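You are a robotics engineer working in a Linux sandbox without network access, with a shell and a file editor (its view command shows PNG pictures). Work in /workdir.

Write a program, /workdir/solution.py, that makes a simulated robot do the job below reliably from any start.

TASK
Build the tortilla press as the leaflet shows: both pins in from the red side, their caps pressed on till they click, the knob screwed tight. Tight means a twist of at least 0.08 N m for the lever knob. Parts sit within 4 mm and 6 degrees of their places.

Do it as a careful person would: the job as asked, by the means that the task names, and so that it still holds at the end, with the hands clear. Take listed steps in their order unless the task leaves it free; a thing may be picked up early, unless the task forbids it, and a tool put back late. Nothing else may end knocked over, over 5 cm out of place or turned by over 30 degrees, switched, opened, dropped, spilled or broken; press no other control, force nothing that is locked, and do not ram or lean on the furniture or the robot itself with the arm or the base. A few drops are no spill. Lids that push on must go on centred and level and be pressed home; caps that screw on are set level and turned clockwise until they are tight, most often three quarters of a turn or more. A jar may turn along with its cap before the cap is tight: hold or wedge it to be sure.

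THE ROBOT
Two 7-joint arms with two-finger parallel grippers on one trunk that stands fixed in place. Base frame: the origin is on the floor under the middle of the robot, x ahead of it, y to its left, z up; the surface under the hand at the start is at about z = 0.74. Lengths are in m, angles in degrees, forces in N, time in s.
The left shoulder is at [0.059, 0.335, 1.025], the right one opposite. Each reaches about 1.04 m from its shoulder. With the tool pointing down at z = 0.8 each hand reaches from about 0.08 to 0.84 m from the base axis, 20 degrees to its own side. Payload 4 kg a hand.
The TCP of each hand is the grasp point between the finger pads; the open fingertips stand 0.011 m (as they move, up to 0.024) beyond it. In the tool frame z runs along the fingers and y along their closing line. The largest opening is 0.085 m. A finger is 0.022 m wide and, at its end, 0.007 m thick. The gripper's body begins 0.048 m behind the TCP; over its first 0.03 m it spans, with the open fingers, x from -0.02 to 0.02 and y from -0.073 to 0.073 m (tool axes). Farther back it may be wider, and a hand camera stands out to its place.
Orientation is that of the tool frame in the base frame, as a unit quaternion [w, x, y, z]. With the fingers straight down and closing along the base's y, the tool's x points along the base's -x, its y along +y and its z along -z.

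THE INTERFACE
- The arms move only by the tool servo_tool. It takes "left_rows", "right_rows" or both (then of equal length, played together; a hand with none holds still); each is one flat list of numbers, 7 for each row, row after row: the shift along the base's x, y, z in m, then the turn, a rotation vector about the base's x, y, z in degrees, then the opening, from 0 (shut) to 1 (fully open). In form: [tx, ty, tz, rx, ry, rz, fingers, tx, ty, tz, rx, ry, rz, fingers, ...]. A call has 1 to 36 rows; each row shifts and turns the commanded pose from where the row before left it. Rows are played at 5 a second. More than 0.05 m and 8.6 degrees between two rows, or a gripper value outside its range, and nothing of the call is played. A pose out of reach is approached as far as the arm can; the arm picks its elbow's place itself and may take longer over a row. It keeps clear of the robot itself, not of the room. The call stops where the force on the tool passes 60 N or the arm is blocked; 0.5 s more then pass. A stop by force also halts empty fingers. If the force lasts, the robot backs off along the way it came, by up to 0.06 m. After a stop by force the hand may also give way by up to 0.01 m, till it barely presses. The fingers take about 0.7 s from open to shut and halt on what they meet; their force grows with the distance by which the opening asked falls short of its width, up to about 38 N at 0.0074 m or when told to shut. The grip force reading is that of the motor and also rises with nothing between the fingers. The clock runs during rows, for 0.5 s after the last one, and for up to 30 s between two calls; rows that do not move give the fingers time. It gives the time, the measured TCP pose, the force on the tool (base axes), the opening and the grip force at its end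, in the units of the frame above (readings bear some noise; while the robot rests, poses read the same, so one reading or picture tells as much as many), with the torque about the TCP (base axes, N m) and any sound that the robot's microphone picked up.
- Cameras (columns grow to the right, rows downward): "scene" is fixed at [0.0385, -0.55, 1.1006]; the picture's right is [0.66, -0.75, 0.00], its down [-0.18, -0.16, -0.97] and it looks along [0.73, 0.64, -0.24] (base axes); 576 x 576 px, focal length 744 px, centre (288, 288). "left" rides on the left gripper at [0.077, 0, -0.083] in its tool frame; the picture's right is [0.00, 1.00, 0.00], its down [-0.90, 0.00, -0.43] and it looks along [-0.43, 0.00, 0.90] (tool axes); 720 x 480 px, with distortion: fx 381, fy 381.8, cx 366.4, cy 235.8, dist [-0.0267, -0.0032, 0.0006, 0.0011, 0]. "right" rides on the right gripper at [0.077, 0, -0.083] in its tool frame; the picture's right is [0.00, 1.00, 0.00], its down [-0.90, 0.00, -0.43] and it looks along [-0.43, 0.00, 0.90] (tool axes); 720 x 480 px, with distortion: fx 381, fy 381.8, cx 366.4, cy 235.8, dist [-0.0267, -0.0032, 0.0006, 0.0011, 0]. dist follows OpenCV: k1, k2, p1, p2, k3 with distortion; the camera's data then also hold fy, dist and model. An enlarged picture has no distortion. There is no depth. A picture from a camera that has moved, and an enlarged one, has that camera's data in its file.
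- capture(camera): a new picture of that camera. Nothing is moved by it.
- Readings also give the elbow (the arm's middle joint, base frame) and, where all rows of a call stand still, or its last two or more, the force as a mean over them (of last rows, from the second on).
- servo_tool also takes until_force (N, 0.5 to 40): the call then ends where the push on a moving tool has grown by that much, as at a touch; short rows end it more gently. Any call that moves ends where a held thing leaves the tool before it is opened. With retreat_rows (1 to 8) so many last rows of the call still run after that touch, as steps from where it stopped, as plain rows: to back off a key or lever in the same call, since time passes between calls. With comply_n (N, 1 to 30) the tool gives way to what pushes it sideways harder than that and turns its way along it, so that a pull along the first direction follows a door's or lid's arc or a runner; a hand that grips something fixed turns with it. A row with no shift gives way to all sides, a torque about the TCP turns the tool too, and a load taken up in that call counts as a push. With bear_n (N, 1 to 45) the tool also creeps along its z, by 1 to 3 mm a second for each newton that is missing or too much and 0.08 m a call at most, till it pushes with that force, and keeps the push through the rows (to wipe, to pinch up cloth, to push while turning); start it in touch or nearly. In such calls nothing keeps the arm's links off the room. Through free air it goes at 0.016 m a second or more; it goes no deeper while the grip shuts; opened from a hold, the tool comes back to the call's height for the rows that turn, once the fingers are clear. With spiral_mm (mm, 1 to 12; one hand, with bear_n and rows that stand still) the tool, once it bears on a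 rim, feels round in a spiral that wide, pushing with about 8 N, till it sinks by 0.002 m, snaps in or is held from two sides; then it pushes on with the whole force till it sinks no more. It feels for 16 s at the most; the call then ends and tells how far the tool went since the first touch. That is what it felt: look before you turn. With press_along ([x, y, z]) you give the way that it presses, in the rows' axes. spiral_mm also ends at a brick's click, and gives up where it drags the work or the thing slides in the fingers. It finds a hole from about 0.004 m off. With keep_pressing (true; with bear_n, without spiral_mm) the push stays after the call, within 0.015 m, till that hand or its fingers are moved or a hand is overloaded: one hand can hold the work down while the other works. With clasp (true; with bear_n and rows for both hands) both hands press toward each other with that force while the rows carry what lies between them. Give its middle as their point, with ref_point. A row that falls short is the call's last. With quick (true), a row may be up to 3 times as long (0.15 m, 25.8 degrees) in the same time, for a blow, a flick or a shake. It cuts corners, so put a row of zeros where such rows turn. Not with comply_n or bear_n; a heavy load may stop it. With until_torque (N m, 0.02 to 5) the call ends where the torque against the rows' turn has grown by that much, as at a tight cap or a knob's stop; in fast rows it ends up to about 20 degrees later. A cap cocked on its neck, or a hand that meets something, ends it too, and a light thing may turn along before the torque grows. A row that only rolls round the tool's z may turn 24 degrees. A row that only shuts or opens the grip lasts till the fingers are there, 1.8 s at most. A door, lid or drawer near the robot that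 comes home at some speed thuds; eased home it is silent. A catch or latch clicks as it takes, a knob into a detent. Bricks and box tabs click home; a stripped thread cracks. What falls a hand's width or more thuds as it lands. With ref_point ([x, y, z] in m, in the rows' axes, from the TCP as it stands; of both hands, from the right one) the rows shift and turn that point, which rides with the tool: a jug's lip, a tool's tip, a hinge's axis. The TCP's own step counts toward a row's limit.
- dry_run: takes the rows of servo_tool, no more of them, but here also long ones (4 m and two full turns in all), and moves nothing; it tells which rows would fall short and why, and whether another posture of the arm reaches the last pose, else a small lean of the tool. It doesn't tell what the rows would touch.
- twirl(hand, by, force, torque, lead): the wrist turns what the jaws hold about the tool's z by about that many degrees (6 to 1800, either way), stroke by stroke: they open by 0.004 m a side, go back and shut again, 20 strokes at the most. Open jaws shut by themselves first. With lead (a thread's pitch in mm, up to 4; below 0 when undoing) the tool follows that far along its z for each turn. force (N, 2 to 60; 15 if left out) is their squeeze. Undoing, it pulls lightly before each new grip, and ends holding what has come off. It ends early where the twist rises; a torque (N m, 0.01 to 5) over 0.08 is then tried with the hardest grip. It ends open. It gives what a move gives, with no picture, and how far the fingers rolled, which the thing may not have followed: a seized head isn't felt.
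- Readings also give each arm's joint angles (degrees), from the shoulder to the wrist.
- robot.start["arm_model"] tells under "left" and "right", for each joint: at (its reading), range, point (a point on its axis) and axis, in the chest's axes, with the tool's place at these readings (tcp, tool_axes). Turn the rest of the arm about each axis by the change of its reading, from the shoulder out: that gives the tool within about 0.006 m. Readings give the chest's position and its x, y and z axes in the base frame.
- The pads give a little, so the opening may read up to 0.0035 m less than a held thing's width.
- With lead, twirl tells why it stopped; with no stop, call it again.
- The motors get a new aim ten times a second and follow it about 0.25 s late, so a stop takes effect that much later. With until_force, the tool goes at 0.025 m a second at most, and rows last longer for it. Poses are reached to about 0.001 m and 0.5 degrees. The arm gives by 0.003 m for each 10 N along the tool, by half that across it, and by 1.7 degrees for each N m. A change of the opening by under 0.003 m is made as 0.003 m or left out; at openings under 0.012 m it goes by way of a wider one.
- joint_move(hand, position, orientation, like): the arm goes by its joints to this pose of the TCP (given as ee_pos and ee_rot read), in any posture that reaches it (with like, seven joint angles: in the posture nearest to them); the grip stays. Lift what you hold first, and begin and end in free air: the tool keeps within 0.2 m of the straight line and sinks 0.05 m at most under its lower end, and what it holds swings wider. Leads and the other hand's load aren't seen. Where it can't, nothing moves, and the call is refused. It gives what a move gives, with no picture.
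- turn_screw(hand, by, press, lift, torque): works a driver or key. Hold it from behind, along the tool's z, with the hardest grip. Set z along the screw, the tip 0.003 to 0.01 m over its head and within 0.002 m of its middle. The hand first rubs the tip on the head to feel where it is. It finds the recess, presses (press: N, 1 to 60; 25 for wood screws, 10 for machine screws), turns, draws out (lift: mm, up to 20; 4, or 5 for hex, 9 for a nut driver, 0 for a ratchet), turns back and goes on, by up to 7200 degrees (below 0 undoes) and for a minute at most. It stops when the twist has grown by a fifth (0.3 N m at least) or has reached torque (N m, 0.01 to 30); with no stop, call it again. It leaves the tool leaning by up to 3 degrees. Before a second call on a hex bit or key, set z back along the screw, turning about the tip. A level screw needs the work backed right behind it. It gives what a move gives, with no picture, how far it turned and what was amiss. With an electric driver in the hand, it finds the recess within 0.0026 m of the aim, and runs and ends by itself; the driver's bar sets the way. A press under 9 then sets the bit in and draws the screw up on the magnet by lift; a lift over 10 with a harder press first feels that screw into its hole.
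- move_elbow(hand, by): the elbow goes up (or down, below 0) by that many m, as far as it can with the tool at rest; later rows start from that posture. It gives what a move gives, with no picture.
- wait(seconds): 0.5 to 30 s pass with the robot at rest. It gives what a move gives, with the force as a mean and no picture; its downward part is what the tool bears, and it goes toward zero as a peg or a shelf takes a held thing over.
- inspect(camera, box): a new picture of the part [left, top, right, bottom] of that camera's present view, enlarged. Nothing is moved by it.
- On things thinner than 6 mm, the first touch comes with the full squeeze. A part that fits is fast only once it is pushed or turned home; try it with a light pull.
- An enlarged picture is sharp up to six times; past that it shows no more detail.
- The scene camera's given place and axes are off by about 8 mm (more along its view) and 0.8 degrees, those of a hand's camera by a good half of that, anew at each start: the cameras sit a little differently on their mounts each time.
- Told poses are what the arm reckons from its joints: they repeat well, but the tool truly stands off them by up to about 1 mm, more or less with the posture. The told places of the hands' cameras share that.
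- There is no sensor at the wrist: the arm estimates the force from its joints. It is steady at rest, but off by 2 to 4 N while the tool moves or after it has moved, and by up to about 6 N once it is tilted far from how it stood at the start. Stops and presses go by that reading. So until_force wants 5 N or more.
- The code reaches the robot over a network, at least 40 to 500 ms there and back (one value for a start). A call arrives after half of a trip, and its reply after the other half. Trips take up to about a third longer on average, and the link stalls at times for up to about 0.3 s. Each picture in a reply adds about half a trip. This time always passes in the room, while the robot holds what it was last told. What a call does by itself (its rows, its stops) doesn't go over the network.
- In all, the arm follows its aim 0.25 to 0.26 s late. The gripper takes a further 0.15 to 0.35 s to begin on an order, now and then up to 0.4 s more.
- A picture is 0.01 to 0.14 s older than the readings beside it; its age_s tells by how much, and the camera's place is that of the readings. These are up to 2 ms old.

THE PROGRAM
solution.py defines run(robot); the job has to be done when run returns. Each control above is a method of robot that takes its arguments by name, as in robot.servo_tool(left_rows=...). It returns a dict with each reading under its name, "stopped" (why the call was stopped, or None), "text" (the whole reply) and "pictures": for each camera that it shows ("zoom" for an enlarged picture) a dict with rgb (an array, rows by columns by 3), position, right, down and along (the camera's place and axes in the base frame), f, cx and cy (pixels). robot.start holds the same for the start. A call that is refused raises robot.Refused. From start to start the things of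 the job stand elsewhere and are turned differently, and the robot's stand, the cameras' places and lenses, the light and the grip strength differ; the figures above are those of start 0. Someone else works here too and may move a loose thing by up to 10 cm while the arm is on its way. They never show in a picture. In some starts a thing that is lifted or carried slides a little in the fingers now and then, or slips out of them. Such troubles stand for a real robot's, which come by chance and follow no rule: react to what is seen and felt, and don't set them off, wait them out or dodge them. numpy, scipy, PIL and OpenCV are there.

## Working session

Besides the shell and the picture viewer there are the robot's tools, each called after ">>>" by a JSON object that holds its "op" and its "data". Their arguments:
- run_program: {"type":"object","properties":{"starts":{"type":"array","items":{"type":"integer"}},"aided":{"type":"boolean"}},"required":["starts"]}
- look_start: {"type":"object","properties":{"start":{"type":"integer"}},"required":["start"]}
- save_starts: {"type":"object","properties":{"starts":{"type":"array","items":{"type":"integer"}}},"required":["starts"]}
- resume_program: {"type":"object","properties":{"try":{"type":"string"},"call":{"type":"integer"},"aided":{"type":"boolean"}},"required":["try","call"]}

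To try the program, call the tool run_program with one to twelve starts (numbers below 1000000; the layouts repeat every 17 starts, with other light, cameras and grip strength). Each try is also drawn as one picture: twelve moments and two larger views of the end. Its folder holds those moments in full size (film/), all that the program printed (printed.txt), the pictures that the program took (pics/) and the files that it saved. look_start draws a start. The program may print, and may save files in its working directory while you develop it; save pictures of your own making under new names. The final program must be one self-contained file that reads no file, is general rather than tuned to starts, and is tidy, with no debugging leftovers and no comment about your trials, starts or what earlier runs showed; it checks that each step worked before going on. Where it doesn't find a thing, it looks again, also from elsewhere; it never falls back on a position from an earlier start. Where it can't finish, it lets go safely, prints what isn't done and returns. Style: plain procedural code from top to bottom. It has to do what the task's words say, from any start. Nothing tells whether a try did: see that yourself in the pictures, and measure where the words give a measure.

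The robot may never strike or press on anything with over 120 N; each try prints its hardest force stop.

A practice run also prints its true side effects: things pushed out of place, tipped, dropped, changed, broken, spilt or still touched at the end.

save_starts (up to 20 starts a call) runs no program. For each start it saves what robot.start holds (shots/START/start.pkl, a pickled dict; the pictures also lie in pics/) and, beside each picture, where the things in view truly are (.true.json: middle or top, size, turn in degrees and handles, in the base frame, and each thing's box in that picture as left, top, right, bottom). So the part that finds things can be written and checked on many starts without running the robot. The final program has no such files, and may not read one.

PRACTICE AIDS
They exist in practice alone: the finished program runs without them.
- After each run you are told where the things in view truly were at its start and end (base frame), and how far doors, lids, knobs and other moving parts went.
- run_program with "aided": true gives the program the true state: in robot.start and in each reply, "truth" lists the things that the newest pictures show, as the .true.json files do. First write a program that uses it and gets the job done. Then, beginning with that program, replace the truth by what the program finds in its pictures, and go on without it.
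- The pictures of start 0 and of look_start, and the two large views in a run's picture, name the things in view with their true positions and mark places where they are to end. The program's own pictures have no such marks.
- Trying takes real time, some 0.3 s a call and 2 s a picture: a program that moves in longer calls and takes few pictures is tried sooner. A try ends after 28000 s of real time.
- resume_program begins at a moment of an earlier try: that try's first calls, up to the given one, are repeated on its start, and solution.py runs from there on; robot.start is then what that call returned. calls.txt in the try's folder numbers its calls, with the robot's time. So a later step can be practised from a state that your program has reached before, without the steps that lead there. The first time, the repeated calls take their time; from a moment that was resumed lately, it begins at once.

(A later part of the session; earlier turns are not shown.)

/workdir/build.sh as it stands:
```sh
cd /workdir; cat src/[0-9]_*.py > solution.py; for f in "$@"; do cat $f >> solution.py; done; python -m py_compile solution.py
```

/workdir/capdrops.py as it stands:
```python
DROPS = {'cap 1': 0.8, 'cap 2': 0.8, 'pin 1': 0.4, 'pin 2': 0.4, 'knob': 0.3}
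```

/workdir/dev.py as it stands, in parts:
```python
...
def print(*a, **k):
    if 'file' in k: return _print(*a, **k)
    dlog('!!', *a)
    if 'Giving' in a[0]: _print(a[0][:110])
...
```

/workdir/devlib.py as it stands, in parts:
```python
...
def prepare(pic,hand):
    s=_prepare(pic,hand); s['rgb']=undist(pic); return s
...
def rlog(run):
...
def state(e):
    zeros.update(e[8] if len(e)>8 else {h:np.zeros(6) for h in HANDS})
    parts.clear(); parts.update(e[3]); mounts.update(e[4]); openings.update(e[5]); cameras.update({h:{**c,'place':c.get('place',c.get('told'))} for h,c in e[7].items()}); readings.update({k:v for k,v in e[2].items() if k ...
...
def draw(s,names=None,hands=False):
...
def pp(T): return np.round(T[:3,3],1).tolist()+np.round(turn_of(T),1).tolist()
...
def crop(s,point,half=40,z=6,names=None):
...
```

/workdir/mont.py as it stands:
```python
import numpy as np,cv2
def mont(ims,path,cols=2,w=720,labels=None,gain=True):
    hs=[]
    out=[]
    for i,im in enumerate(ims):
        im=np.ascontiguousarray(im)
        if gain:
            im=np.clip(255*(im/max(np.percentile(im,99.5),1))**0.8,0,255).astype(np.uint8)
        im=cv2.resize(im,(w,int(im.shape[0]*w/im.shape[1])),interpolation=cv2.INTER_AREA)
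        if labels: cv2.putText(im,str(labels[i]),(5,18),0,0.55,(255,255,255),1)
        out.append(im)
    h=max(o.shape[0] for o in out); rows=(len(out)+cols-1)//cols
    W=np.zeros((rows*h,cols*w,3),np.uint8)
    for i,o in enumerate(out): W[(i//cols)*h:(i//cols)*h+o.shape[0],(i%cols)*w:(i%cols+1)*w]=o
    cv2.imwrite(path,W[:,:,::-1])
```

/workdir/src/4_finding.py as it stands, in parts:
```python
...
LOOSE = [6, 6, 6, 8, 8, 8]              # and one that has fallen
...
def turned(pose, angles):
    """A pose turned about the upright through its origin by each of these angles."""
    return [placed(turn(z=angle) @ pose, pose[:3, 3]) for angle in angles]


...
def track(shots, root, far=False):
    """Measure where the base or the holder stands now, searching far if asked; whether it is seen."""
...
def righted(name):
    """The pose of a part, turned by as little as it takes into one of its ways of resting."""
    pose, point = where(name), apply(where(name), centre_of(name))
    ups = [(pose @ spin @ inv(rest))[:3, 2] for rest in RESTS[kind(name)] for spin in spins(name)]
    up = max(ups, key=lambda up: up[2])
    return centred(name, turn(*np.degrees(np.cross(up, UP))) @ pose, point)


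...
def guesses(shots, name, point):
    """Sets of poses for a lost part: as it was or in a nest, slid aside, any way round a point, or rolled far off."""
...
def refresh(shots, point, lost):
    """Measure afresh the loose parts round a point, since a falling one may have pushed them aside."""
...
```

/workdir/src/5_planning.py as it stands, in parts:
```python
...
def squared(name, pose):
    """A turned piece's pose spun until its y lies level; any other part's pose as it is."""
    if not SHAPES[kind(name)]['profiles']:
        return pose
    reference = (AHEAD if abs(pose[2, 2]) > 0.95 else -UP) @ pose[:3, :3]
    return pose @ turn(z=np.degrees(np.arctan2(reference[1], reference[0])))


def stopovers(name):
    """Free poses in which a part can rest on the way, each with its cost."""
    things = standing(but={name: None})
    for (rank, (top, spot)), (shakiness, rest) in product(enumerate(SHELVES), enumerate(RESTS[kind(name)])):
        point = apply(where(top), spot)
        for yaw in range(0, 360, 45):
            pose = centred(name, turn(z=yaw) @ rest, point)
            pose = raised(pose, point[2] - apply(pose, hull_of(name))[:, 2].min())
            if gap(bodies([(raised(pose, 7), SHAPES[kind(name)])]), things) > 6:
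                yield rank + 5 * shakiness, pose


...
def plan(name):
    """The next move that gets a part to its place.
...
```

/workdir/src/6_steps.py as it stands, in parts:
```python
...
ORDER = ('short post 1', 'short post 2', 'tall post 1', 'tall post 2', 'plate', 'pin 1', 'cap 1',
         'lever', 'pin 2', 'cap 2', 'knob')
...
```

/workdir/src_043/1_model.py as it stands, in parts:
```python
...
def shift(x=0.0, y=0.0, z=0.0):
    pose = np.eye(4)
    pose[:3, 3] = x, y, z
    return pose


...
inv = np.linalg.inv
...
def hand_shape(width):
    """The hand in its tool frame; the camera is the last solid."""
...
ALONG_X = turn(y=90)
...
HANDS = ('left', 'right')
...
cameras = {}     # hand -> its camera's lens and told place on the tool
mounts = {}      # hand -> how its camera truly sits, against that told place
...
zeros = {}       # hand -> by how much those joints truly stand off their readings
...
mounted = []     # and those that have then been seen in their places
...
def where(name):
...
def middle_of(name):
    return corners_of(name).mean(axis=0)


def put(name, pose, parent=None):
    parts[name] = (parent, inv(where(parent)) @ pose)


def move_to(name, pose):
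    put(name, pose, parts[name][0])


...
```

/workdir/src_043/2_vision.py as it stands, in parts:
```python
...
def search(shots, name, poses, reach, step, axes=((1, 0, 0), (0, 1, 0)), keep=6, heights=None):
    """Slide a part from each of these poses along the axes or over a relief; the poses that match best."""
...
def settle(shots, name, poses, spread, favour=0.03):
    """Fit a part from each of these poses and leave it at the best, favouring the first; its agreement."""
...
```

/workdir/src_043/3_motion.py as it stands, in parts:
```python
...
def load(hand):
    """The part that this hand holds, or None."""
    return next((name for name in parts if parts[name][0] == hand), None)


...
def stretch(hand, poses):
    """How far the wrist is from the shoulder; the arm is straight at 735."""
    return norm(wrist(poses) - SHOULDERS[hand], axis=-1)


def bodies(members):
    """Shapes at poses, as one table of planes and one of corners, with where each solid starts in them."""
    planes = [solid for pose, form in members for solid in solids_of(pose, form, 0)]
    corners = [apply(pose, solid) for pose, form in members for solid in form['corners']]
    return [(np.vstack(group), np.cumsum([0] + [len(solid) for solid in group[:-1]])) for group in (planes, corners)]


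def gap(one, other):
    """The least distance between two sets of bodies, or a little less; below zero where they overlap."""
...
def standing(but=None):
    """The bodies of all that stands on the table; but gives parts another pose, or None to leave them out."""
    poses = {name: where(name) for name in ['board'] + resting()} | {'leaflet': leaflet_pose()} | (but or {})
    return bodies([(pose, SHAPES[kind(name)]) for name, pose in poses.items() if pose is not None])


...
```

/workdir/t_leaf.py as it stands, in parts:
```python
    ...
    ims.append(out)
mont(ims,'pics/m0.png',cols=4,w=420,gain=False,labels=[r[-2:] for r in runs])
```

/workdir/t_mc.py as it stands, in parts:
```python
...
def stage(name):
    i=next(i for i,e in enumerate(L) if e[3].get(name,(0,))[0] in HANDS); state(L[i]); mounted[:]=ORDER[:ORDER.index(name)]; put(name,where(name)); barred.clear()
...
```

```bash
cd /workdir && ls runs/043_start82/pics | grep png | sed -n 40,75p | tr '\n' ' '; cat > t_82.py <<'EOF'
from devlib import *
L=rlog('037_start65'); i=next(i for i,e in enumerate(L) if e[3].get('pin 1',(0,))[0]=='right'); state(L[i])
mounted[:]=ORDER[:5]
print({n:pp(where(n)) for n in ('base','holder','knob','lever')})
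put('pin 1',shift(610,-100,850)@ALONG_X); d='runs/043_start82/pics/'; shots=[]
for h in HANDS: zeros[h]=np.zeros(6); mounts[h]=np.eye(4)
for f in sys.argv[1:]:
    h=f.split('_')[1]
    p=json.load(open(d+f+'.json')); p['rgb']=cv2.imread(d+f+'.png')[...,::-1].copy(); s=prepare(p,h); s['hands']={h:(s['place']@inv(cameras[h]['place']),hand_shape(85))}; shots.append(s)
B=where('base')
for s in shots:
    settle([s],'base',search([s],'base',[shift(z=z)@p for p in turned(B,(-1,0,1)) for z in (-9,-4.5,0,4.5,9)],30,3),[6,6,6,.7,.7,1.5]); print(settle([s],'base',[where('base')],[6,6,6,.7,.7,1.5]))
    s['place']=B@inv(where('base'))@s['place']; put('base',B)
name='pin 1'; last=where(name); point=np.array([610,-90,768.])
for c in ('base','holder'): print(c,track(shots,c))
t=time.process_time(); refresh(shots,point,name); print({n:pp(where(n)) for n in ('base','holder','knob','lever')},time.process_time()-t)
for k,poses in enumerate(guesses(shots,name,point)):
    sc=settle(shots,name,poses,LOOSE) if poses else 0
    print(k,len(poses),round(sc,2),pp(where(name)),middle_of(name).round(),round(time.process_time()))
    if sc>.5: break
    put(name,last)
mont([draw(s) for s in shots],'pics/m0.png') if 0 else cv2.imwrite('pics/m0.png',np.vstack([crop(s,middle_of(name),70,3)[:420,:420] for s in shots])[...,::-1])
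move_to(name,righted(name)); move_to(name,squared(name,where(name)))
m=plan(name); T=where(name)@m['start']; print(m['hand'],m['size'],pp(T),T[:3,2].round(2),stretch(m['hand'],T),m['stopover'] is None or pp(m['stopover']))
EOF
ls runs/043_start82/pics | grep -E "^2[0-2].*png" | tr '\n' ' '
```

```text
134_right.png 140_left.png 141_zoom.png 142_zoom.png 144_zoom.png 145_zoom.png 150_zoom.png 151_zoom.png 156_left.png 160_left.png 169_right.png 170_left.png 171_right.png 174_left.png 175_right.png 181_left.png 182_right.png 185_left.png 186_right.png 191_right.png 194_right.png 205_right.png 210_right.png 218_left.png 224_zoom.png 228_zoom.png 236_zoom.png 242_right.png 247_right.png 254_left.png 259_left.png 263_left.png 271_right.png 275_zoom.png 280_zoom.png 287_zoom.png 205_right.png 210_right.png 218_left.png 224_zoom.png 228_zoom.png 
```

```bash
cd /workdir && python t_82.py 205_right 210_right 218_left
```

```text
{'base': [710.7, 69.4, 773.8, -0.0, 0.0, -0.0], 'holder': [681.2, -179.2, 747.9, -0.0, -0.0, 0.0], 'knob': [580.8, -43.7, 748.0, -0.0, -0.0, -0.1], 'lever': [591.7, 281.6, 748.0, -0.0, 0.0, -0.1]}
0.8573883161512027
0.8445378151260504
0.9444444444444444
base True
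holder True
{'base': [710.6, 69.1, 774.0, -0.0, 0.0, 0.0], 'holder': [681.2, -179.8, 747.5, 0.0, 0.0, -0.2], 'knob': [583.7, -32.6, 748.1, -0.0, 0.0, -4.1], 'lever': [591.7, 281.6, 748.0, -0.0, 0.0, -0.1]} 0.251445412999999
0 3 0.1 [610.0, -98.9, 849.3, 0.1, 90.7, -0.2] [640. -99. 849.] 11
1 2 0.62 [588.5, -53.4, 757.9, 7.1, 90.7, -7.0] [618. -55. 758.] 12
right 7 [609.5, -61.6, 780.7, -167.0, 13.8, 5.9] [-0.05  0.22 -0.97] 604.5846935541641 [569.3, 69.4, 757.9, -37.1, 89.6, 34.0]
```

```bash
cd /workdir && cat > t_mc3.py <<'EOF'
from t_mc import *
n=0; bad=0
for name,pose,a,b in pickle.load(open(sys.argv[1],'rb')):
    if a: continue
    stage(name); put(name,pose); t=time.process_time(); n+=1
    try:
        m=plan(name); T=where(name)@m['start']; room=gap(bodies([(T,hand_shape(m['size']+m['slack']))]),standing())
        print(name,(middle_of(name)-where('base')[:3,3]).round(),pose[:3,2].round(2),m['hand'],m['size'],T[:3,2].round(2),'room',round(room,1),round(time.process_time()-t),flush=True)
    except Trouble as e: bad+=1; print(name,(middle_of(name)-where('base')[:3,3]).round(),pose[:3,2].round(2),'NONE',round(time.process_time()-t),flush=True)
print(n,bad,len(pickle.load(open(sys.argv[1],'rb'))))
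EOF
(timeout 560 python t_mc3.py mc_cap.pkl > a.txt 2>&1 &) ; timeout 560 python t_mc3.py mc_pin.pkl > b.txt 2>&1; sleep 5; cat a.txt b.txt
```

```text
cap 1 [ 24. -10.  30.] [-0.35 -0.94  0.  ] left 26 [ 0.13  0.17 -0.98] room 2.2 10
cap 1 [-90. -39. -17.] [-0. -0. -1.] left 20 [-0. -0. -1.] room 3.0 8
cap 1 [  26. -158.  -16.] [-0.78 -0.62  0.  ] right 26 [-0.  0. -1.] room 3.1 6
cap 1 [  40. -117.   29.] [0. 0. 1.] right 20 [-0.09  0.86 -0.5 ] room 0.9 5
cap 1 [ 42. -90.  30.] [0.24 0.97 0.  ] left 26 [ 0.17 -0.23 -0.96] room 2.6 6
cap 1 [-105. -121.  -16.] [ 0.73 -0.68  0.  ] left 26 [-0. -0. -1.] room 1.1 10
cap 1 [-93. -47. -16.] [ 0.66 -0.75  0.  ] left 26 [ 0.26 -0.02 -0.97] room 3.1 15
pin 1 [33. -7. 31.] [-0.35 -0.93 -0.09] left 20 [-0.09 -0.66 -0.75] room -0.3 5
pin 1 [ -28. -124.   11.] [-0.99  0.14 -0.09] right 7 [ 0.11  0.19 -0.97] room 0.6 5
pin 1 [-125. -135.  -12.] [-0.99  0.13 -0.09] left 20 [ 0.09 -0.01 -1.  ] room 0.8 5
pin 2 [-127. -101.  -12.] [-0.98  0.19 -0.09] left 20 [ 0.09 -0.02 -1.  ] room 1.7 7
pin 2 [-92. -55. -16.] [ 0.1  -0.99 -0.09] left 7 [ 0.41 -0.14 -0.9 ] room -3.9 8
pin 2 [ 43. -18.  32.] [ 0.61 -0.79 -0.09] left 7 [ 0.11 -0.14 -0.98] room 0.8 2
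pin 2 [-91. -43. -16.] [-0.07 -0.99 -0.09] right 7 [ 0.21  0.07 -0.97] room -1.5 8
pin 2 [ 36. -37.  32.] [-0.08  0.99 -0.09] NONE 4
pin 2 [ 51. -33.  32.] [ 0.81 -0.58 -0.09] left 7 [ 0.02 -0.27 -0.96] room -2.2 4
pin 2 [ 39. -79.  32.] [-0.07 -0.99 -0.09] NONE 4
tall post 2 [-100.   20.  -17.] [0.08 1.   0.  ] right 24 [ 0. -0. -1.] room -0.0 2
tall post 2 [ 47. -90.  16.] [ 0.46 -0.89  0.  ] left 18 [ 0.23 -0.44 -0.87] room -2.0 1
tall post 2 [  70. -114.   16.] [ 0.76 -0.65  0.  ] left 18 [ 0.38 -0.32 -0.87] room 3.0 1
tall post 2 [ 69. -76.   9.] [-0.95  0.31  0.  ] left 32 [ 0.25 -0.08 -0.97] room -2.5 2
tall post 2 [ 24. -65.  16.] [-0.86 -0.51  0.  ] right 18 [ 0.74  0.44 -0.5 ] room 0.8 1
tall post 2 [-100.   -2.  -17.] [-0.1  -0.99  0.  ] NONE 2
tall post 2 [ 67. -78.   9.] [0.58 0.82 0.  ] right 32 [ 0.15  0.21 -0.97] room -3.8 1
tall post 2 [ 58. -95.   9.] [-0.57  0.82  0.  ] NONE 1
tall post 2 [ 104. -167.  -10.] [-0.81  0.59  0.  ] NONE 1
19 5 120
```

```bash
cd /workdir && sleep 60; cat a.txt; pkill -f t_mc3; cp -r src src_044; sh build.sh dev.py capdrops.py; cat ev.sh
```

```text
cap 1 [ 24. -10.  30.] [-0.35 -0.94  0.  ] left 26 [ 0.13  0.17 -0.98] room 2.2 10
cap 1 [-90. -39. -17.] [-0. -0. -1.] left 20 [-0. -0. -1.] room 3.0 8
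cap 1 [  26. -158.  -16.] [-0.78 -0.62  0.  ] right 26 [-0.  0. -1.] room 3.1 6
cap 1 [  40. -117.   29.] [0. 0. 1.] right 20 [-0.09  0.86 -0.5 ] room 0.9 5
cap 1 [ 42. -90.  30.] [0.24 0.97 0.  ] left 26 [ 0.17 -0.23 -0.96] room 2.6 6
cap 1 [-105. -121.  -16.] [ 0.73 -0.68  0.  ] left 26 [-0. -0. -1.] room 1.1 10
cap 1 [-93. -47. -16.] [ 0.66 -0.75  0.  ] left 26 [ 0.26 -0.02 -0.97] room 3.1 15
cap 1 [-90. -36. -17.] [-0. -0. -1.] left 20 [-0. -0. -1.] room 3.0 11
cap 1 [ 25. -32.  30.] [-0.49  0.87  0.  ] left 26 [ 0.26  0.02 -0.97] room -4.0 12
cap 1 [   1. -104.   30.] [-0.99 -0.11  0.  ] left 20 [ 0.02 -0.21 -0.98] room -2.8 27
cap 1 [  39. -158.  -16.] [-0.74  0.67  0.  ] right 26 [-0.01  0.26 -0.97] room 2.2 5
cap 1 [-90. -39. -17.] [0. 0. 1.] right 20 [ 0. -0. -1.] room 3.0 10
cap 1 [  -6. -122.   10.] [-0.88  0.47  0.  ] right 26 [ 0.02  0.26 -0.97] room 1.4 13
for d in runs/$1*; do echo "--- $d"; grep -n "^!!\|INJECT\|Traceback\|== end\|confirm\|plan .*to \[" $d/dev.txt | cut -c1-${2:-170} | head -${3:-40}; done
```

>>> {"op": "run_program", "data": {"starts": [79,80,81,82,83,84,85,86,87,88,89,90]}}

```text
start 79: the program ran to its end; ended at 1501 s after 658 calls; force stops 0; side effects: none; picture: runs/044_start79/film.png
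truly, at the start (base frame, m): press base middle [0.71, 0.07, 0.761], turned -90.0 degrees; short press post middle [0.78, -0.13, 0.785], turned -90.0 degrees; short press post middle [0.725, -0.13, 0.785], turned -90.0 degrees; tall press post middle [0.78, -0.21, 0.8], turned -90.0 degrees; tall press post middle [0.725, -0.21, 0.8], turned -90.0 degrees; press plate middle [0.725, 0.326, 0.772], turned -90.0 degrees; press lever middle [0.59, 0.282, 0.766], turned -90.0 degrees; hinge pin middle [0.61, -0.121, 0.77], turned -90.0 degrees; hinge pin middle [0.61, -0.176, 0.77], turned -90.0 degrees; pin cap middle [0.649, -0.241, 0.768], turned -90.0 degrees; pin cap middle [0.584, -0.241, 0.768], turned -90.0 degrees; lever knob middle [0.58, -0.045, 0.766], turned -90.0 degrees; press kit board middle [0.68, 0.07, 0.744], turned -90.0 degrees; parts holder middle [0.68, -0.18, 0.76], turned -90.0 degrees
truly, at the end (base frame, m): press base middle [0.71, 0.07, 0.761], turned -90.0 degrees; short press post middle [0.731, 0.168, 0.789], turned -90.0 degrees; short press post middle [0.689, 0.168, 0.789], turned -90.0 degrees; tall press post middle [0.731, -0.028, 0.804], turned -91.0 degrees; tall press post middle [0.689, -0.028, 0.804], turned -90.0 degrees; press plate middle [0.711, 0.091, 0.798], turned -90.0 degrees; press lever middle [0.71, 0.087, 0.84], turned -90.0 degrees; hinge pin middle [0.71, 0.167, 0.807], turned -90.0 degrees; hinge pin middle [0.709, -0.028, 0.833], turned -90.0 degrees; pin cap middle [0.749, -0.028, 0.833], turned -90.0 degrees; pin cap middle [0.75, 0.167, 0.807], turned -90.0 degrees; lever knob middle [0.71, 0.201, 0.864], turned -91.0 degrees

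start 80: the program ran to its end; ended at 1314 s after 518 calls; force stops 0; side effects: tp cap1 on the floor; picture: runs/044_start80/film.png
truly, at the start (base frame, m): press base middle [0.71, 0.07, 0.761], turned -90.0 degrees; short press post middle [0.78, -0.13, 0.785], turned -90.0 degrees; short press post middle [0.725, -0.13, 0.785], turned -90.0 degrees; tall press post middle [0.78, -0.21, 0.8], turned -90.0 degrees; tall press post middle [0.725, -0.21, 0.8], turned -90.0 degrees; press plate middle [0.725, 0.326, 0.772], turned -90.0 degrees; press lever middle [0.59, 0.282, 0.766], turned -90.0 degrees; hinge pin middle [0.61, -0.121, 0.77], turned -90.0 degrees; hinge pin middle [0.61, -0.176, 0.77], turned -90.0 degrees; pin cap middle [0.649, -0.241, 0.768], turned -90.0 degrees; pin cap middle [0.584, -0.241, 0.768], turned -90.0 degrees; lever knob middle [0.58, -0.045, 0.766], turned -90.0 degrees; parts holder middle [0.68, -0.18, 0.76], turned -90.0 degrees; press kit board middle [0.68, 0.07, 0.744], turned -90.0 degrees
truly, at the end (base frame, m): press base middle [0.71, 0.07, 0.761], turned -90.0 degrees; short press post middle [0.731, 0.168, 0.789], turned -90.0 degrees; short press post middle [0.689, 0.168, 0.789], turned -90.0 degrees; tall press post middle [0.731, -0.028, 0.804], turned -89.0 degrees; tall press post middle [0.689, -0.028, 0.804], turned -89.0 degrees; press plate middle [0.711, 0.091, 0.798], turned -90.0 degrees; press lever middle [0.59, 0.282, 0.766], turned -90.0 degrees; hinge pin middle [0.709, 0.167, 0.807], turned 90.0 degrees; hinge pin middle [0.61, -0.176, 0.77], turned -90.0 degrees; pin cap middle [0.649, -0.241, 0.768], turned -90.0 degrees; pin cap middle [0.129, -0.657, 0.009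], turned -49.0 degrees; lever knob middle [0.58, -0.045, 0.766], turned -90.0 degrees; press leaflet middle [0.984, 0.116, 0.873], turned -88.0 degrees; press kit board middle [0.68, 0.07, 0.744], turned -90.0 degrees; orange t-shirt middle [0.907, 0.555, 0.773], its own corners (two of the hem, then the upper outer ends) [[0.941, 0.457, 0.743], [0.947, 0.545, 0.741], [0.981, 0.622, 0.744], [0.813, 0.519, 0.741]], the middle of its top edge [0.867, 0.648, 0.751], 23% lying open; parts holder middle [0.68, -0.18, 0.76], turned -90.0 degrees
                    ^^^^^^^^^^^^^^^^^^^^^^^^^^
RuntimeError: the cap 1 is not found again

start 81: the program ran to its end; ended at 1762 s after 799 calls; force stops 0; side effects: none; picture: runs/044_start81/film.png
truly, at the start (base frame, m): press base middle [0.71, 0.07, 0.761], turned -90.0 degrees; short press post middle [0.78, -0.13, 0.785], turned -90.0 degrees; short press post middle [0.725, -0.13, 0.785], turned -90.0 degrees; tall press post middle [0.78, -0.21, 0.8], turned -90.0 degrees; tall press post middle [0.725, -0.21, 0.8], turned -90.0 degrees; press plate middle [0.725, 0.326, 0.772], turned -90.0 degrees; press lever middle [0.59, 0.282, 0.766], turned -90.0 degrees; hinge pin middle [0.61, -0.121, 0.77], turned -90.0 degrees; hinge pin middle [0.61, -0.176, 0.77], turned -90.0 degrees; pin cap middle [0.649, -0.241, 0.768], turned -90.0 degrees; pin cap middle [0.584, -0.241, 0.768], turned -90.0 degrees; lever knob middle [0.58, -0.045, 0.766], turned -90.0 degrees; parts holder middle [0.68, -0.18, 0.76], turned -90.0 degrees; press kit board middle [0.68, 0.07, 0.744], turned -90.0 degrees
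truly, at the end (base frame, m): press base middle [0.71, 0.07, 0.761], turned -90.0 degrees; short press post middle [0.731, 0.168, 0.789], turned -90.0 degrees; short press post middle [0.689, 0.168, 0.789], turned -90.0 degrees; tall press post middle [0.732, -0.028, 0.804], turned -90.0 degrees; tall press post middle [0.689, -0.028, 0.804], turned -90.0 degrees; press plate middle [0.71, 0.092, 0.798], turned -90.0 degrees; press lever middle [0.712, 0.087, 0.84], turned -90.0 degrees; hinge pin middle [0.71, 0.168, 0.807], turned -89.0 degrees; hinge pin middle [0.71, -0.028, 0.833], turned -90.0 degrees; pin cap middle [0.75, -0.028, 0.834], turned 90.0 degrees; pin cap middle [0.75, 0.169, 0.807], turned 91.0 degrees; lever knob middle [0.711, 0.201, 0.864], turned -79.0 degrees

start 82: the program ran to its end; ended at 1815 s after 774 calls; force stops 0; side effects: none; picture: runs/044_start82/film.png
truly, at the start (base frame, m): press base middle [0.71, 0.07, 0.761], turned -90.0 degrees; short press post middle [0.78, -0.13, 0.785], turned -90.0 degrees; short press post middle [0.725, -0.13, 0.785], turned -90.0 degrees; tall press post middle [0.78, -0.21, 0.8], turned -90.0 degrees; tall press post middle [0.725, -0.21, 0.8], turned -90.0 degrees; press plate middle [0.725, 0.326, 0.772], turned -90.0 degrees; press lever middle [0.59, 0.282, 0.766], turned -90.0 degrees; hinge pin middle [0.61, -0.121, 0.77], turned -90.0 degrees; hinge pin middle [0.61, -0.176, 0.77], turned -90.0 degrees; pin cap middle [0.649, -0.241, 0.768], turned -90.0 degrees; pin cap middle [0.584, -0.241, 0.768], turned -90.0 degrees; lever knob middle [0.58, -0.045, 0.766], turned -90.0 degrees; parts holder middle [0.68, -0.18, 0.76], turned -90.0 degrees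; press kit board middle [0.68, 0.07, 0.744], turned -90.0 degrees
truly, at the end (base frame, m): press base middle [0.71, 0.07, 0.761], turned -90.0 degrees; short press post middle [0.731, 0.168, 0.789], turned -90.0 degrees; short press post middle [0.689, 0.168, 0.789], turned -91.0 degrees; tall press post middle [0.731, -0.028, 0.804], turned -90.0 degrees; tall press post middle [0.689, -0.028, 0.804], turned -90.0 degrees; press plate middle [0.711, 0.091, 0.798], turned -90.0 degrees; press lever middle [0.711, 0.087, 0.84], turned -90.0 degrees; hinge pin middle [0.71, 0.168, 0.807], turned -91.0 degrees; hinge pin middle [0.709, -0.028, 0.833], turned 90.0 degrees; pin cap middle [0.749, -0.028, 0.833], turned 90.0 degrees; pin cap middle [0.75, 0.167, 0.807], turned -91.0 degrees; lever knob middle [0.712, 0.201, 0.864], turned -77.0 degrees

start 83: the program ran to its end; ended at 1662 s after 712 calls; force stops 0; side effects: none; picture: runs/044_start83/film.png
truly, at the start (base frame, m): press base middle [0.71, 0.07, 0.761], turned -90.0 degrees; short press post middle [0.78, -0.13, 0.785], turned -90.0 degrees; short press post middle [0.725, -0.13, 0.785], turned -90.0 degrees; tall press post middle [0.78, -0.21, 0.8], turned -90.0 degrees; tall press post middle [0.725, -0.21, 0.8], turned -90.0 degrees; press plate middle [0.725, 0.326, 0.772], turned -90.0 degrees; press lever middle [0.59, 0.282, 0.766], turned -90.0 degrees; hinge pin middle [0.61, -0.121, 0.77], turned -90.0 degrees; hinge pin middle [0.61, -0.176, 0.77], turned -90.0 degrees; pin cap middle [0.649, -0.241, 0.768], turned -90.0 degrees; pin cap middle [0.584, -0.241, 0.768], turned -90.0 degrees; lever knob middle [0.58, -0.045, 0.766], turned -90.0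 degrees; parts holder middle [0.68, -0.18, 0.76], turned -90.0 degrees; press kit board middle [0.68, 0.07, 0.744], turned -90.0 degrees
truly, at the end (base frame, m): press base middle [0.71, 0.07, 0.761], turned -90.0 degrees; short press post middle [0.731, 0.168, 0.789], turned -90.0 degrees; short press post middle [0.689, 0.168, 0.789], turned -90.0 degrees; tall press post middle [0.732, -0.028, 0.804], turned -90.0 degrees; tall press post middle [0.689, -0.028, 0.804], turned -90.0 degrees; press plate middle [0.71, 0.091, 0.798], turned -90.0 degrees; press lever middle [0.711, 0.087, 0.84], turned -90.0 degrees; hinge pin middle [0.709, 0.168, 0.807], turned -90.0 degrees; hinge pin middle [0.71, -0.029, 0.833], turned -90.0 degrees; pin cap middle [0.75, -0.029, 0.834], turned 90.0 degrees; pin cap middle [0.749, 0.168, 0.807], turned -90.0 degrees; lever knob middle [0.711, 0.201, 0.864], turned -88.0 degrees

start 84: the program ran to its end; ended at 1549 s after 633 calls; force stops 0; side effects: none; picture: runs/044_start84/film.png
truly, at the start (base frame, m): press base middle [0.719, 0.059, 0.761], turned -92.0 degrees; short press post middle [0.783, -0.143, 0.785], turned -92.0 degrees; short press post middle [0.728, -0.141, 0.785], turned -92.0 degrees; tall press post middle [0.78, -0.223, 0.8], turned -92.0 degrees; tall press post middle [0.725, -0.221, 0.8], turned -92.0 degrees; press plate middle [0.741, 0.315, 0.772], turned -92.0 degrees; press lever middle [0.605, 0.274, 0.766], turned -92.0 degrees; hinge pin middle [0.613, -0.129, 0.77], turned -92.0 degrees; hinge pin middle [0.612, -0.184, 0.77], turned -92.0 degrees; pin cap middle [0.648, -0.25, 0.768], turned -92.0 degrees; pin cap middle [0.583, -0.248, 0.768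], turned -92.0 degrees; lever knob middle [0.585, -0.052, 0.766], turned -92.0 degrees; parts holder middle [0.681, -0.19, 0.76], turned -92.0 degrees
truly, at the end (base frame, m): press base middle [0.719, 0.059, 0.761], turned -92.0 degrees; short press post middle [0.742, 0.156, 0.789], turned -92.0 degrees; short press post middle [0.701, 0.158, 0.789], turned -92.0 degrees; tall press post middle [0.737, -0.04, 0.804], turned -92.0 degrees; tall press post middle [0.695, -0.038, 0.804], turned -92.0 degrees; press plate middle [0.719, 0.08, 0.798], turned -92.0 degrees; press lever middle [0.72, 0.076, 0.84], turned -92.0 degrees; hinge pin middle [0.721, 0.157, 0.807], turned -92.0 degrees; hinge pin middle [0.716, -0.039, 0.833], turned -92.0 degrees; pin cap middle [0.756, -0.041, 0.833], turned -92.0 degrees; pin cap middle [0.761, 0.155, 0.807], turned 88.0 degrees; lever knob middle [0.723, 0.19, 0.864], turned -82.0 degrees

start 85: the program ran to its end; ended at 1489 s after 678 calls; force stops 0; side effects: none; picture: runs/044_start85/film.png
truly, at the start (base frame, m): press base middle [0.712, 0.07, 0.761], turned -89.0 degrees; short press post middle [0.785, -0.129, 0.785], turned -89.0 degrees; short press post middle [0.73, -0.13, 0.785], turned -89.0 degrees; tall press post middle [0.786, -0.209, 0.8], turned -89.0 degrees; tall press post middle [0.731, -0.21, 0.8], turned -89.0 degrees; press plate middle [0.724, 0.327, 0.772], turned -89.0 degrees; press lever middle [0.59, 0.28, 0.766], turned -89.0 degrees; hinge pin middle [0.615, -0.122, 0.77], turned -89.0 degrees; hinge pin middle [0.616, -0.177, 0.77], turned -89.0 degrees; pin cap middle [0.656, -0.242, 0.768], turned -89.0 degrees; pin cap middle [0.591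, -0.242, 0.768], turned -89.0 degrees; lever knob middle [0.584, -0.047, 0.766], turned -89.0 degrees; press kit board middle [0.682, 0.07, 0.744], turned -89.0 degrees; parts holder middle [0.686, -0.18, 0.76], turned -89.0 degrees
truly, at the end (base frame, m): press base middle [0.712, 0.07, 0.761], turned -89.0 degrees; short press post middle [0.732, 0.168, 0.789], turned -90.0 degrees; short press post middle [0.69, 0.167, 0.789], turned -89.0 degrees; tall press post middle [0.735, -0.028, 0.804], turned -89.0 degrees; tall press post middle [0.693, -0.029, 0.804], turned -90.0 degrees; press plate middle [0.712, 0.091, 0.798], turned -89.0 degrees; press lever middle [0.714, 0.087, 0.84], turned -89.0 degrees; hinge pin middle [0.711, 0.168, 0.807], turned -90.0 degrees; hinge pin middle [0.714, -0.028, 0.833], turned -89.0 degrees; pin cap middle [0.754, -0.027, 0.833], turned 91.0 degrees; pin cap middle [0.751, 0.168, 0.807], turned -90.0 degrees; lever knob middle [0.713, 0.201, 0.864], turned -149.0 degrees

start 86: the program ran to its end; ended at 1494 s after 703 calls; force stops 0; side effects: none; picture: runs/044_start86/film.png
truly, at the start (base frame, m): press base middle [0.71, 0.07, 0.761], turned -90.0 degrees; short press post middle [0.78, -0.13, 0.785], turned -90.0 degrees; short press post middle [0.725, -0.13, 0.785], turned -90.0 degrees; tall press post middle [0.78, -0.21, 0.8], turned -90.0 degrees; tall press post middle [0.725, -0.21, 0.8], turned -90.0 degrees; press plate middle [0.725, 0.326, 0.772], turned -90.0 degrees; press lever middle [0.59, 0.282, 0.766], turned -90.0 degrees; hinge pin middle [0.61, -0.121, 0.77], turned -90.0 degrees; hinge pin middle [0.61, -0.176, 0.77], turned -90.0 degrees; pin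 cap middle [0.649, -0.241, 0.768], turned -90.0 degrees; pin cap middle [0.584, -0.241, 0.768], turned -90.0 degrees; lever knob middle [0.58, -0.045, 0.766], turned -90.0 degrees; press kit board middle [0.68, 0.07, 0.744], turned -90.0 degrees; parts holder middle [0.68, -0.18, 0.76], turned -90.0 degrees
truly, at the end (base frame, m): press base middle [0.71, 0.07, 0.761], turned -90.0 degrees; short press post middle [0.731, 0.168, 0.789], turned -90.0 degrees; short press post middle [0.689, 0.168, 0.789], turned -90.0 degrees; tall press post middle [0.731, -0.028, 0.804], turned -91.0 degrees; tall press post middle [0.689, -0.028, 0.804], turned 89.0 degrees; press plate middle [0.71, 0.091, 0.798], turned -90.0 degrees; press lever middle [0.71, 0.087, 0.84], turned -90.0 degrees; hinge pin middle [0.709, 0.168, 0.807], turned -90.0 degrees; hinge pin middle [0.709, -0.028, 0.833], turned -90.0 degrees; pin cap middle [0.749, -0.028, 0.833], turned 90.0 degrees; pin cap middle [0.749, 0.168, 0.807], turned -90.0 degrees; lever knob middle [0.711, 0.201, 0.864], turned -94.0 degrees

start 87: the program ran to its end; ended at 1178 s after 530 calls; force stops 0; side effects: none; picture: runs/044_start87/film.png
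truly, at the start (base frame, m): press base middle [0.71, 0.07, 0.761], turned -90.0 degrees; short press post middle [0.78, -0.13, 0.785], turned -90.0 degrees; short press post middle [0.725, -0.13, 0.785], turned -90.0 degrees; tall press post middle [0.78, -0.21, 0.8], turned -90.0 degrees; tall press post middle [0.725, -0.21, 0.8], turned -90.0 degrees; press plate middle [0.725, 0.326, 0.772], turned -90.0 degrees; press lever middle [0.59, 0.282, 0.766], turned -90.0 degrees; hinge pin middle [0.61, -0.121, 0.77], turned -90.0 degrees; hinge pin middle [0.61, -0.176, 0.77], turned -90.0 degrees; pin cap middle [0.649, -0.241, 0.768], turned -90.0 degrees; pin cap middle [0.584, -0.241, 0.768], turned -90.0 degrees; lever knob middle [0.58, -0.045, 0.766], turned -90.0 degrees; press kit board middle [0.68, 0.07, 0.744], turned -90.0 degrees; parts holder middle [0.68, -0.18, 0.76], turned -90.0 degrees
truly, at the end (base frame, m): press base middle [0.71, 0.07, 0.761], turned -90.0 degrees; short press post middle [0.731, 0.168, 0.789], turned -90.0 degrees; short press post middle [0.689, 0.168, 0.789], turned -90.0 degrees; tall press post middle [0.731, -0.028, 0.804], turned -90.0 degrees; tall press post middle [0.689, -0.028, 0.804], turned -90.0 degrees; press plate middle [0.71, 0.092, 0.798], turned -90.0 degrees; press lever middle [0.71, 0.087, 0.84], turned -90.0 degrees; hinge pin middle [0.71, 0.168, 0.807], turned -91.0 degrees; hinge pin middle [0.709, -0.028, 0.833], turned -90.0 degrees; pin cap middle [0.749, -0.028, 0.833], turned -90.0 degrees; pin cap middle [0.75, 0.167, 0.807], turned -91.0 degrees; lever knob middle [0.71, 0.201, 0.864], turned -77.0 degrees

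start 88: the program ran to its end; ended at 1405 s after 656 calls; force stops 0; side effects: none; picture: runs/044_start88/film.png
truly, at the start (base frame, m): press base middle [0.708, 0.062, 0.761], turned -90.0 degrees; short press post middle [0.779, -0.138, 0.785], turned -90.0 degrees; short press post middle [0.724, -0.138, 0.785], turned -90.0 degrees; tall press post middle [0.779, -0.218, 0.8], turned -90.0 degrees; tall press post middle [0.724, -0.218, 0.8], turned -90.0 degrees; press plate middle [0.723, 0.318, 0.772], turned -90.0 degrees; press lever middle [0.588, 0.273, 0.766], turned -90.0 degrees; hinge pin middle [0.609, -0.129, 0.77], turned -90.0 degrees; hinge pin middle [0.609, -0.184, 0.77], turned -90.0 degrees; pin cap middle [0.648, -0.249, 0.768], turned -90.0 degrees; pin cap middle [0.583, -0.249, 0.768], turned -90.0 degrees; lever knob middle [0.578, -0.054, 0.766], turned -90.0 degrees; parts holder middle [0.679, -0.188, 0.76], turned -90.0 degrees; press kit board middle [0.678, 0.062, 0.744], turned -90.0 degrees
truly, at the end (base frame, m): press base middle [0.708, 0.062, 0.761], turned -90.0 degrees; short press post middle [0.729, 0.16, 0.789], turned -90.0 degrees; short press post middle [0.687, 0.16, 0.789], turned -90.0 degrees; tall press post middle [0.73, -0.036, 0.804], turned -90.0 degrees; tall press post middle [0.688, -0.036, 0.804], turned -90.0 degrees; press plate middle [0.708, 0.084, 0.798], turned -90.0 degrees; press lever middle [0.709, 0.078, 0.84], turned -90.0 degrees; hinge pin middle [0.707, 0.16, 0.807], turned -90.0 degrees; hinge pin middle [0.708, -0.036, 0.833], turned -90.0 degrees; pin cap middle [0.748, -0.036, 0.833], turned -90.0 degrees; pin cap middle [0.747, 0.16, 0.807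], turned -90.0 degrees; lever knob middle [0.709, 0.193, 0.864], turned -146.0 degrees

start 89: the program ran to its end; ended at 1824 s after 723 calls; force stops 0; side effects: none; picture: runs/044_start89/film.png
truly, at the start (base frame, m): press base middle [0.71, 0.07, 0.761], turned -90.0 degrees; short press post middle [0.78, -0.13, 0.785], turned -90.0 degrees; short press post middle [0.725, -0.13, 0.785], turned -90.0 degrees; tall press post middle [0.78, -0.21, 0.8], turned -90.0 degrees; tall press post middle [0.725, -0.21, 0.8], turned -90.0 degrees; press plate middle [0.725, 0.326, 0.772], turned -90.0 degrees; press lever middle [0.59, 0.282, 0.766], turned -90.0 degrees; hinge pin middle [0.61, -0.121, 0.77], turned -90.0 degrees; hinge pin middle [0.61, -0.176, 0.77], turned -90.0 degrees; pin cap middle [0.649, -0.241, 0.768], turned -90.0 degrees; pin cap middle [0.584, -0.241, 0.768], turned -90.0 degrees; lever knob middle [0.58, -0.045, 0.766], turned -90.0 degrees; parts holder middle [0.68, -0.18, 0.76], turned -90.0 degrees; press kit board middle [0.68, 0.07, 0.744], turned -90.0 degrees
truly, at the end (base frame, m): press base middle [0.71, 0.07, 0.761], turned -90.0 degrees; short press post middle [0.731, 0.168, 0.789], turned -90.0 degrees; short press post middle [0.689, 0.168, 0.789], turned -90.0 degrees; tall press post middle [0.731, -0.028, 0.804], turned -91.0 degrees; tall press post middle [0.689, -0.028, 0.804], turned -91.0 degrees; press plate middle [0.71, 0.091, 0.798], turned -90.0 degrees; press lever middle [0.71, 0.086, 0.84], turned -90.0 degrees; hinge pin middle [0.709, 0.168, 0.807], turned -90.0 degrees; hinge pin middle [0.709, -0.028, 0.833], turned 89.0 degrees; pin cap middle [0.749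, -0.028, 0.833], turned -91.0 degrees; pin cap middle [0.749, 0.168, 0.807], turned -90.0 degrees; lever knob middle [0.71, 0.201, 0.864], turned -93.0 degrees

start 90: the program ran to its end; ended at 1280 s after 571 calls; force stops 0; side effects: none; picture: runs/044_start90/film.png
truly, at the start (base frame, m): press base middle [0.712, 0.034, 0.761], turned -90.0 degrees; short press post middle [0.782, -0.166, 0.785], turned -90.0 degrees; short press post middle [0.727, -0.166, 0.785], turned -90.0 degrees; tall press post middle [0.782, -0.246, 0.8], turned -90.0 degrees; tall press post middle [0.727, -0.246, 0.8], turned -90.0 degrees; press plate middle [0.727, 0.291, 0.772], turned -90.0 degrees; press lever middle [0.592, 0.246, 0.766], turned -90.0 degrees; hinge pin middle [0.613, -0.157, 0.77], turned -90.0 degrees; hinge pin middle [0.613, -0.212, 0.77], turned -90.0 degrees; pin cap middle [0.651, -0.277, 0.768], turned -90.0 degrees; pin cap middle [0.586, -0.277, 0.768], turned -90.0 degrees; lever knob middle [0.582, -0.081, 0.766], turned -90.0 degrees; parts holder middle [0.682, -0.216, 0.76], turned -90.0 degrees; press kit board middle [0.682, 0.034, 0.744], turned -90.0 degrees
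truly, at the end (base frame, m): press base middle [0.712, 0.034, 0.761], turned -90.0 degrees; short press post middle [0.733, 0.132, 0.789], turned -90.0 degrees; short press post middle [0.691, 0.132, 0.789], turned -90.0 degrees; tall press post middle [0.734, -0.064, 0.804], turned -90.0 degrees; tall press post middle [0.691, -0.064, 0.804], turned -90.0 degrees; press plate middle [0.713, 0.054, 0.798], turned -90.0 degrees; press lever middle [0.714, 0.051, 0.84], turned -90.0 degrees; hinge pin middle [0.712, 0.131, 0.807], turned 90.0 degrees; hinge pin middle [0.712, -0.064, 0.833], turned -90.0 degrees; pin cap middle [0.752, -0.064, 0.834], turned -90.0 degrees; pin cap middle [0.752, 0.131, 0.807], turned -90.0 degrees; lever knob middle [0.714, 0.166, 0.864], turned -91.0 degrees
```

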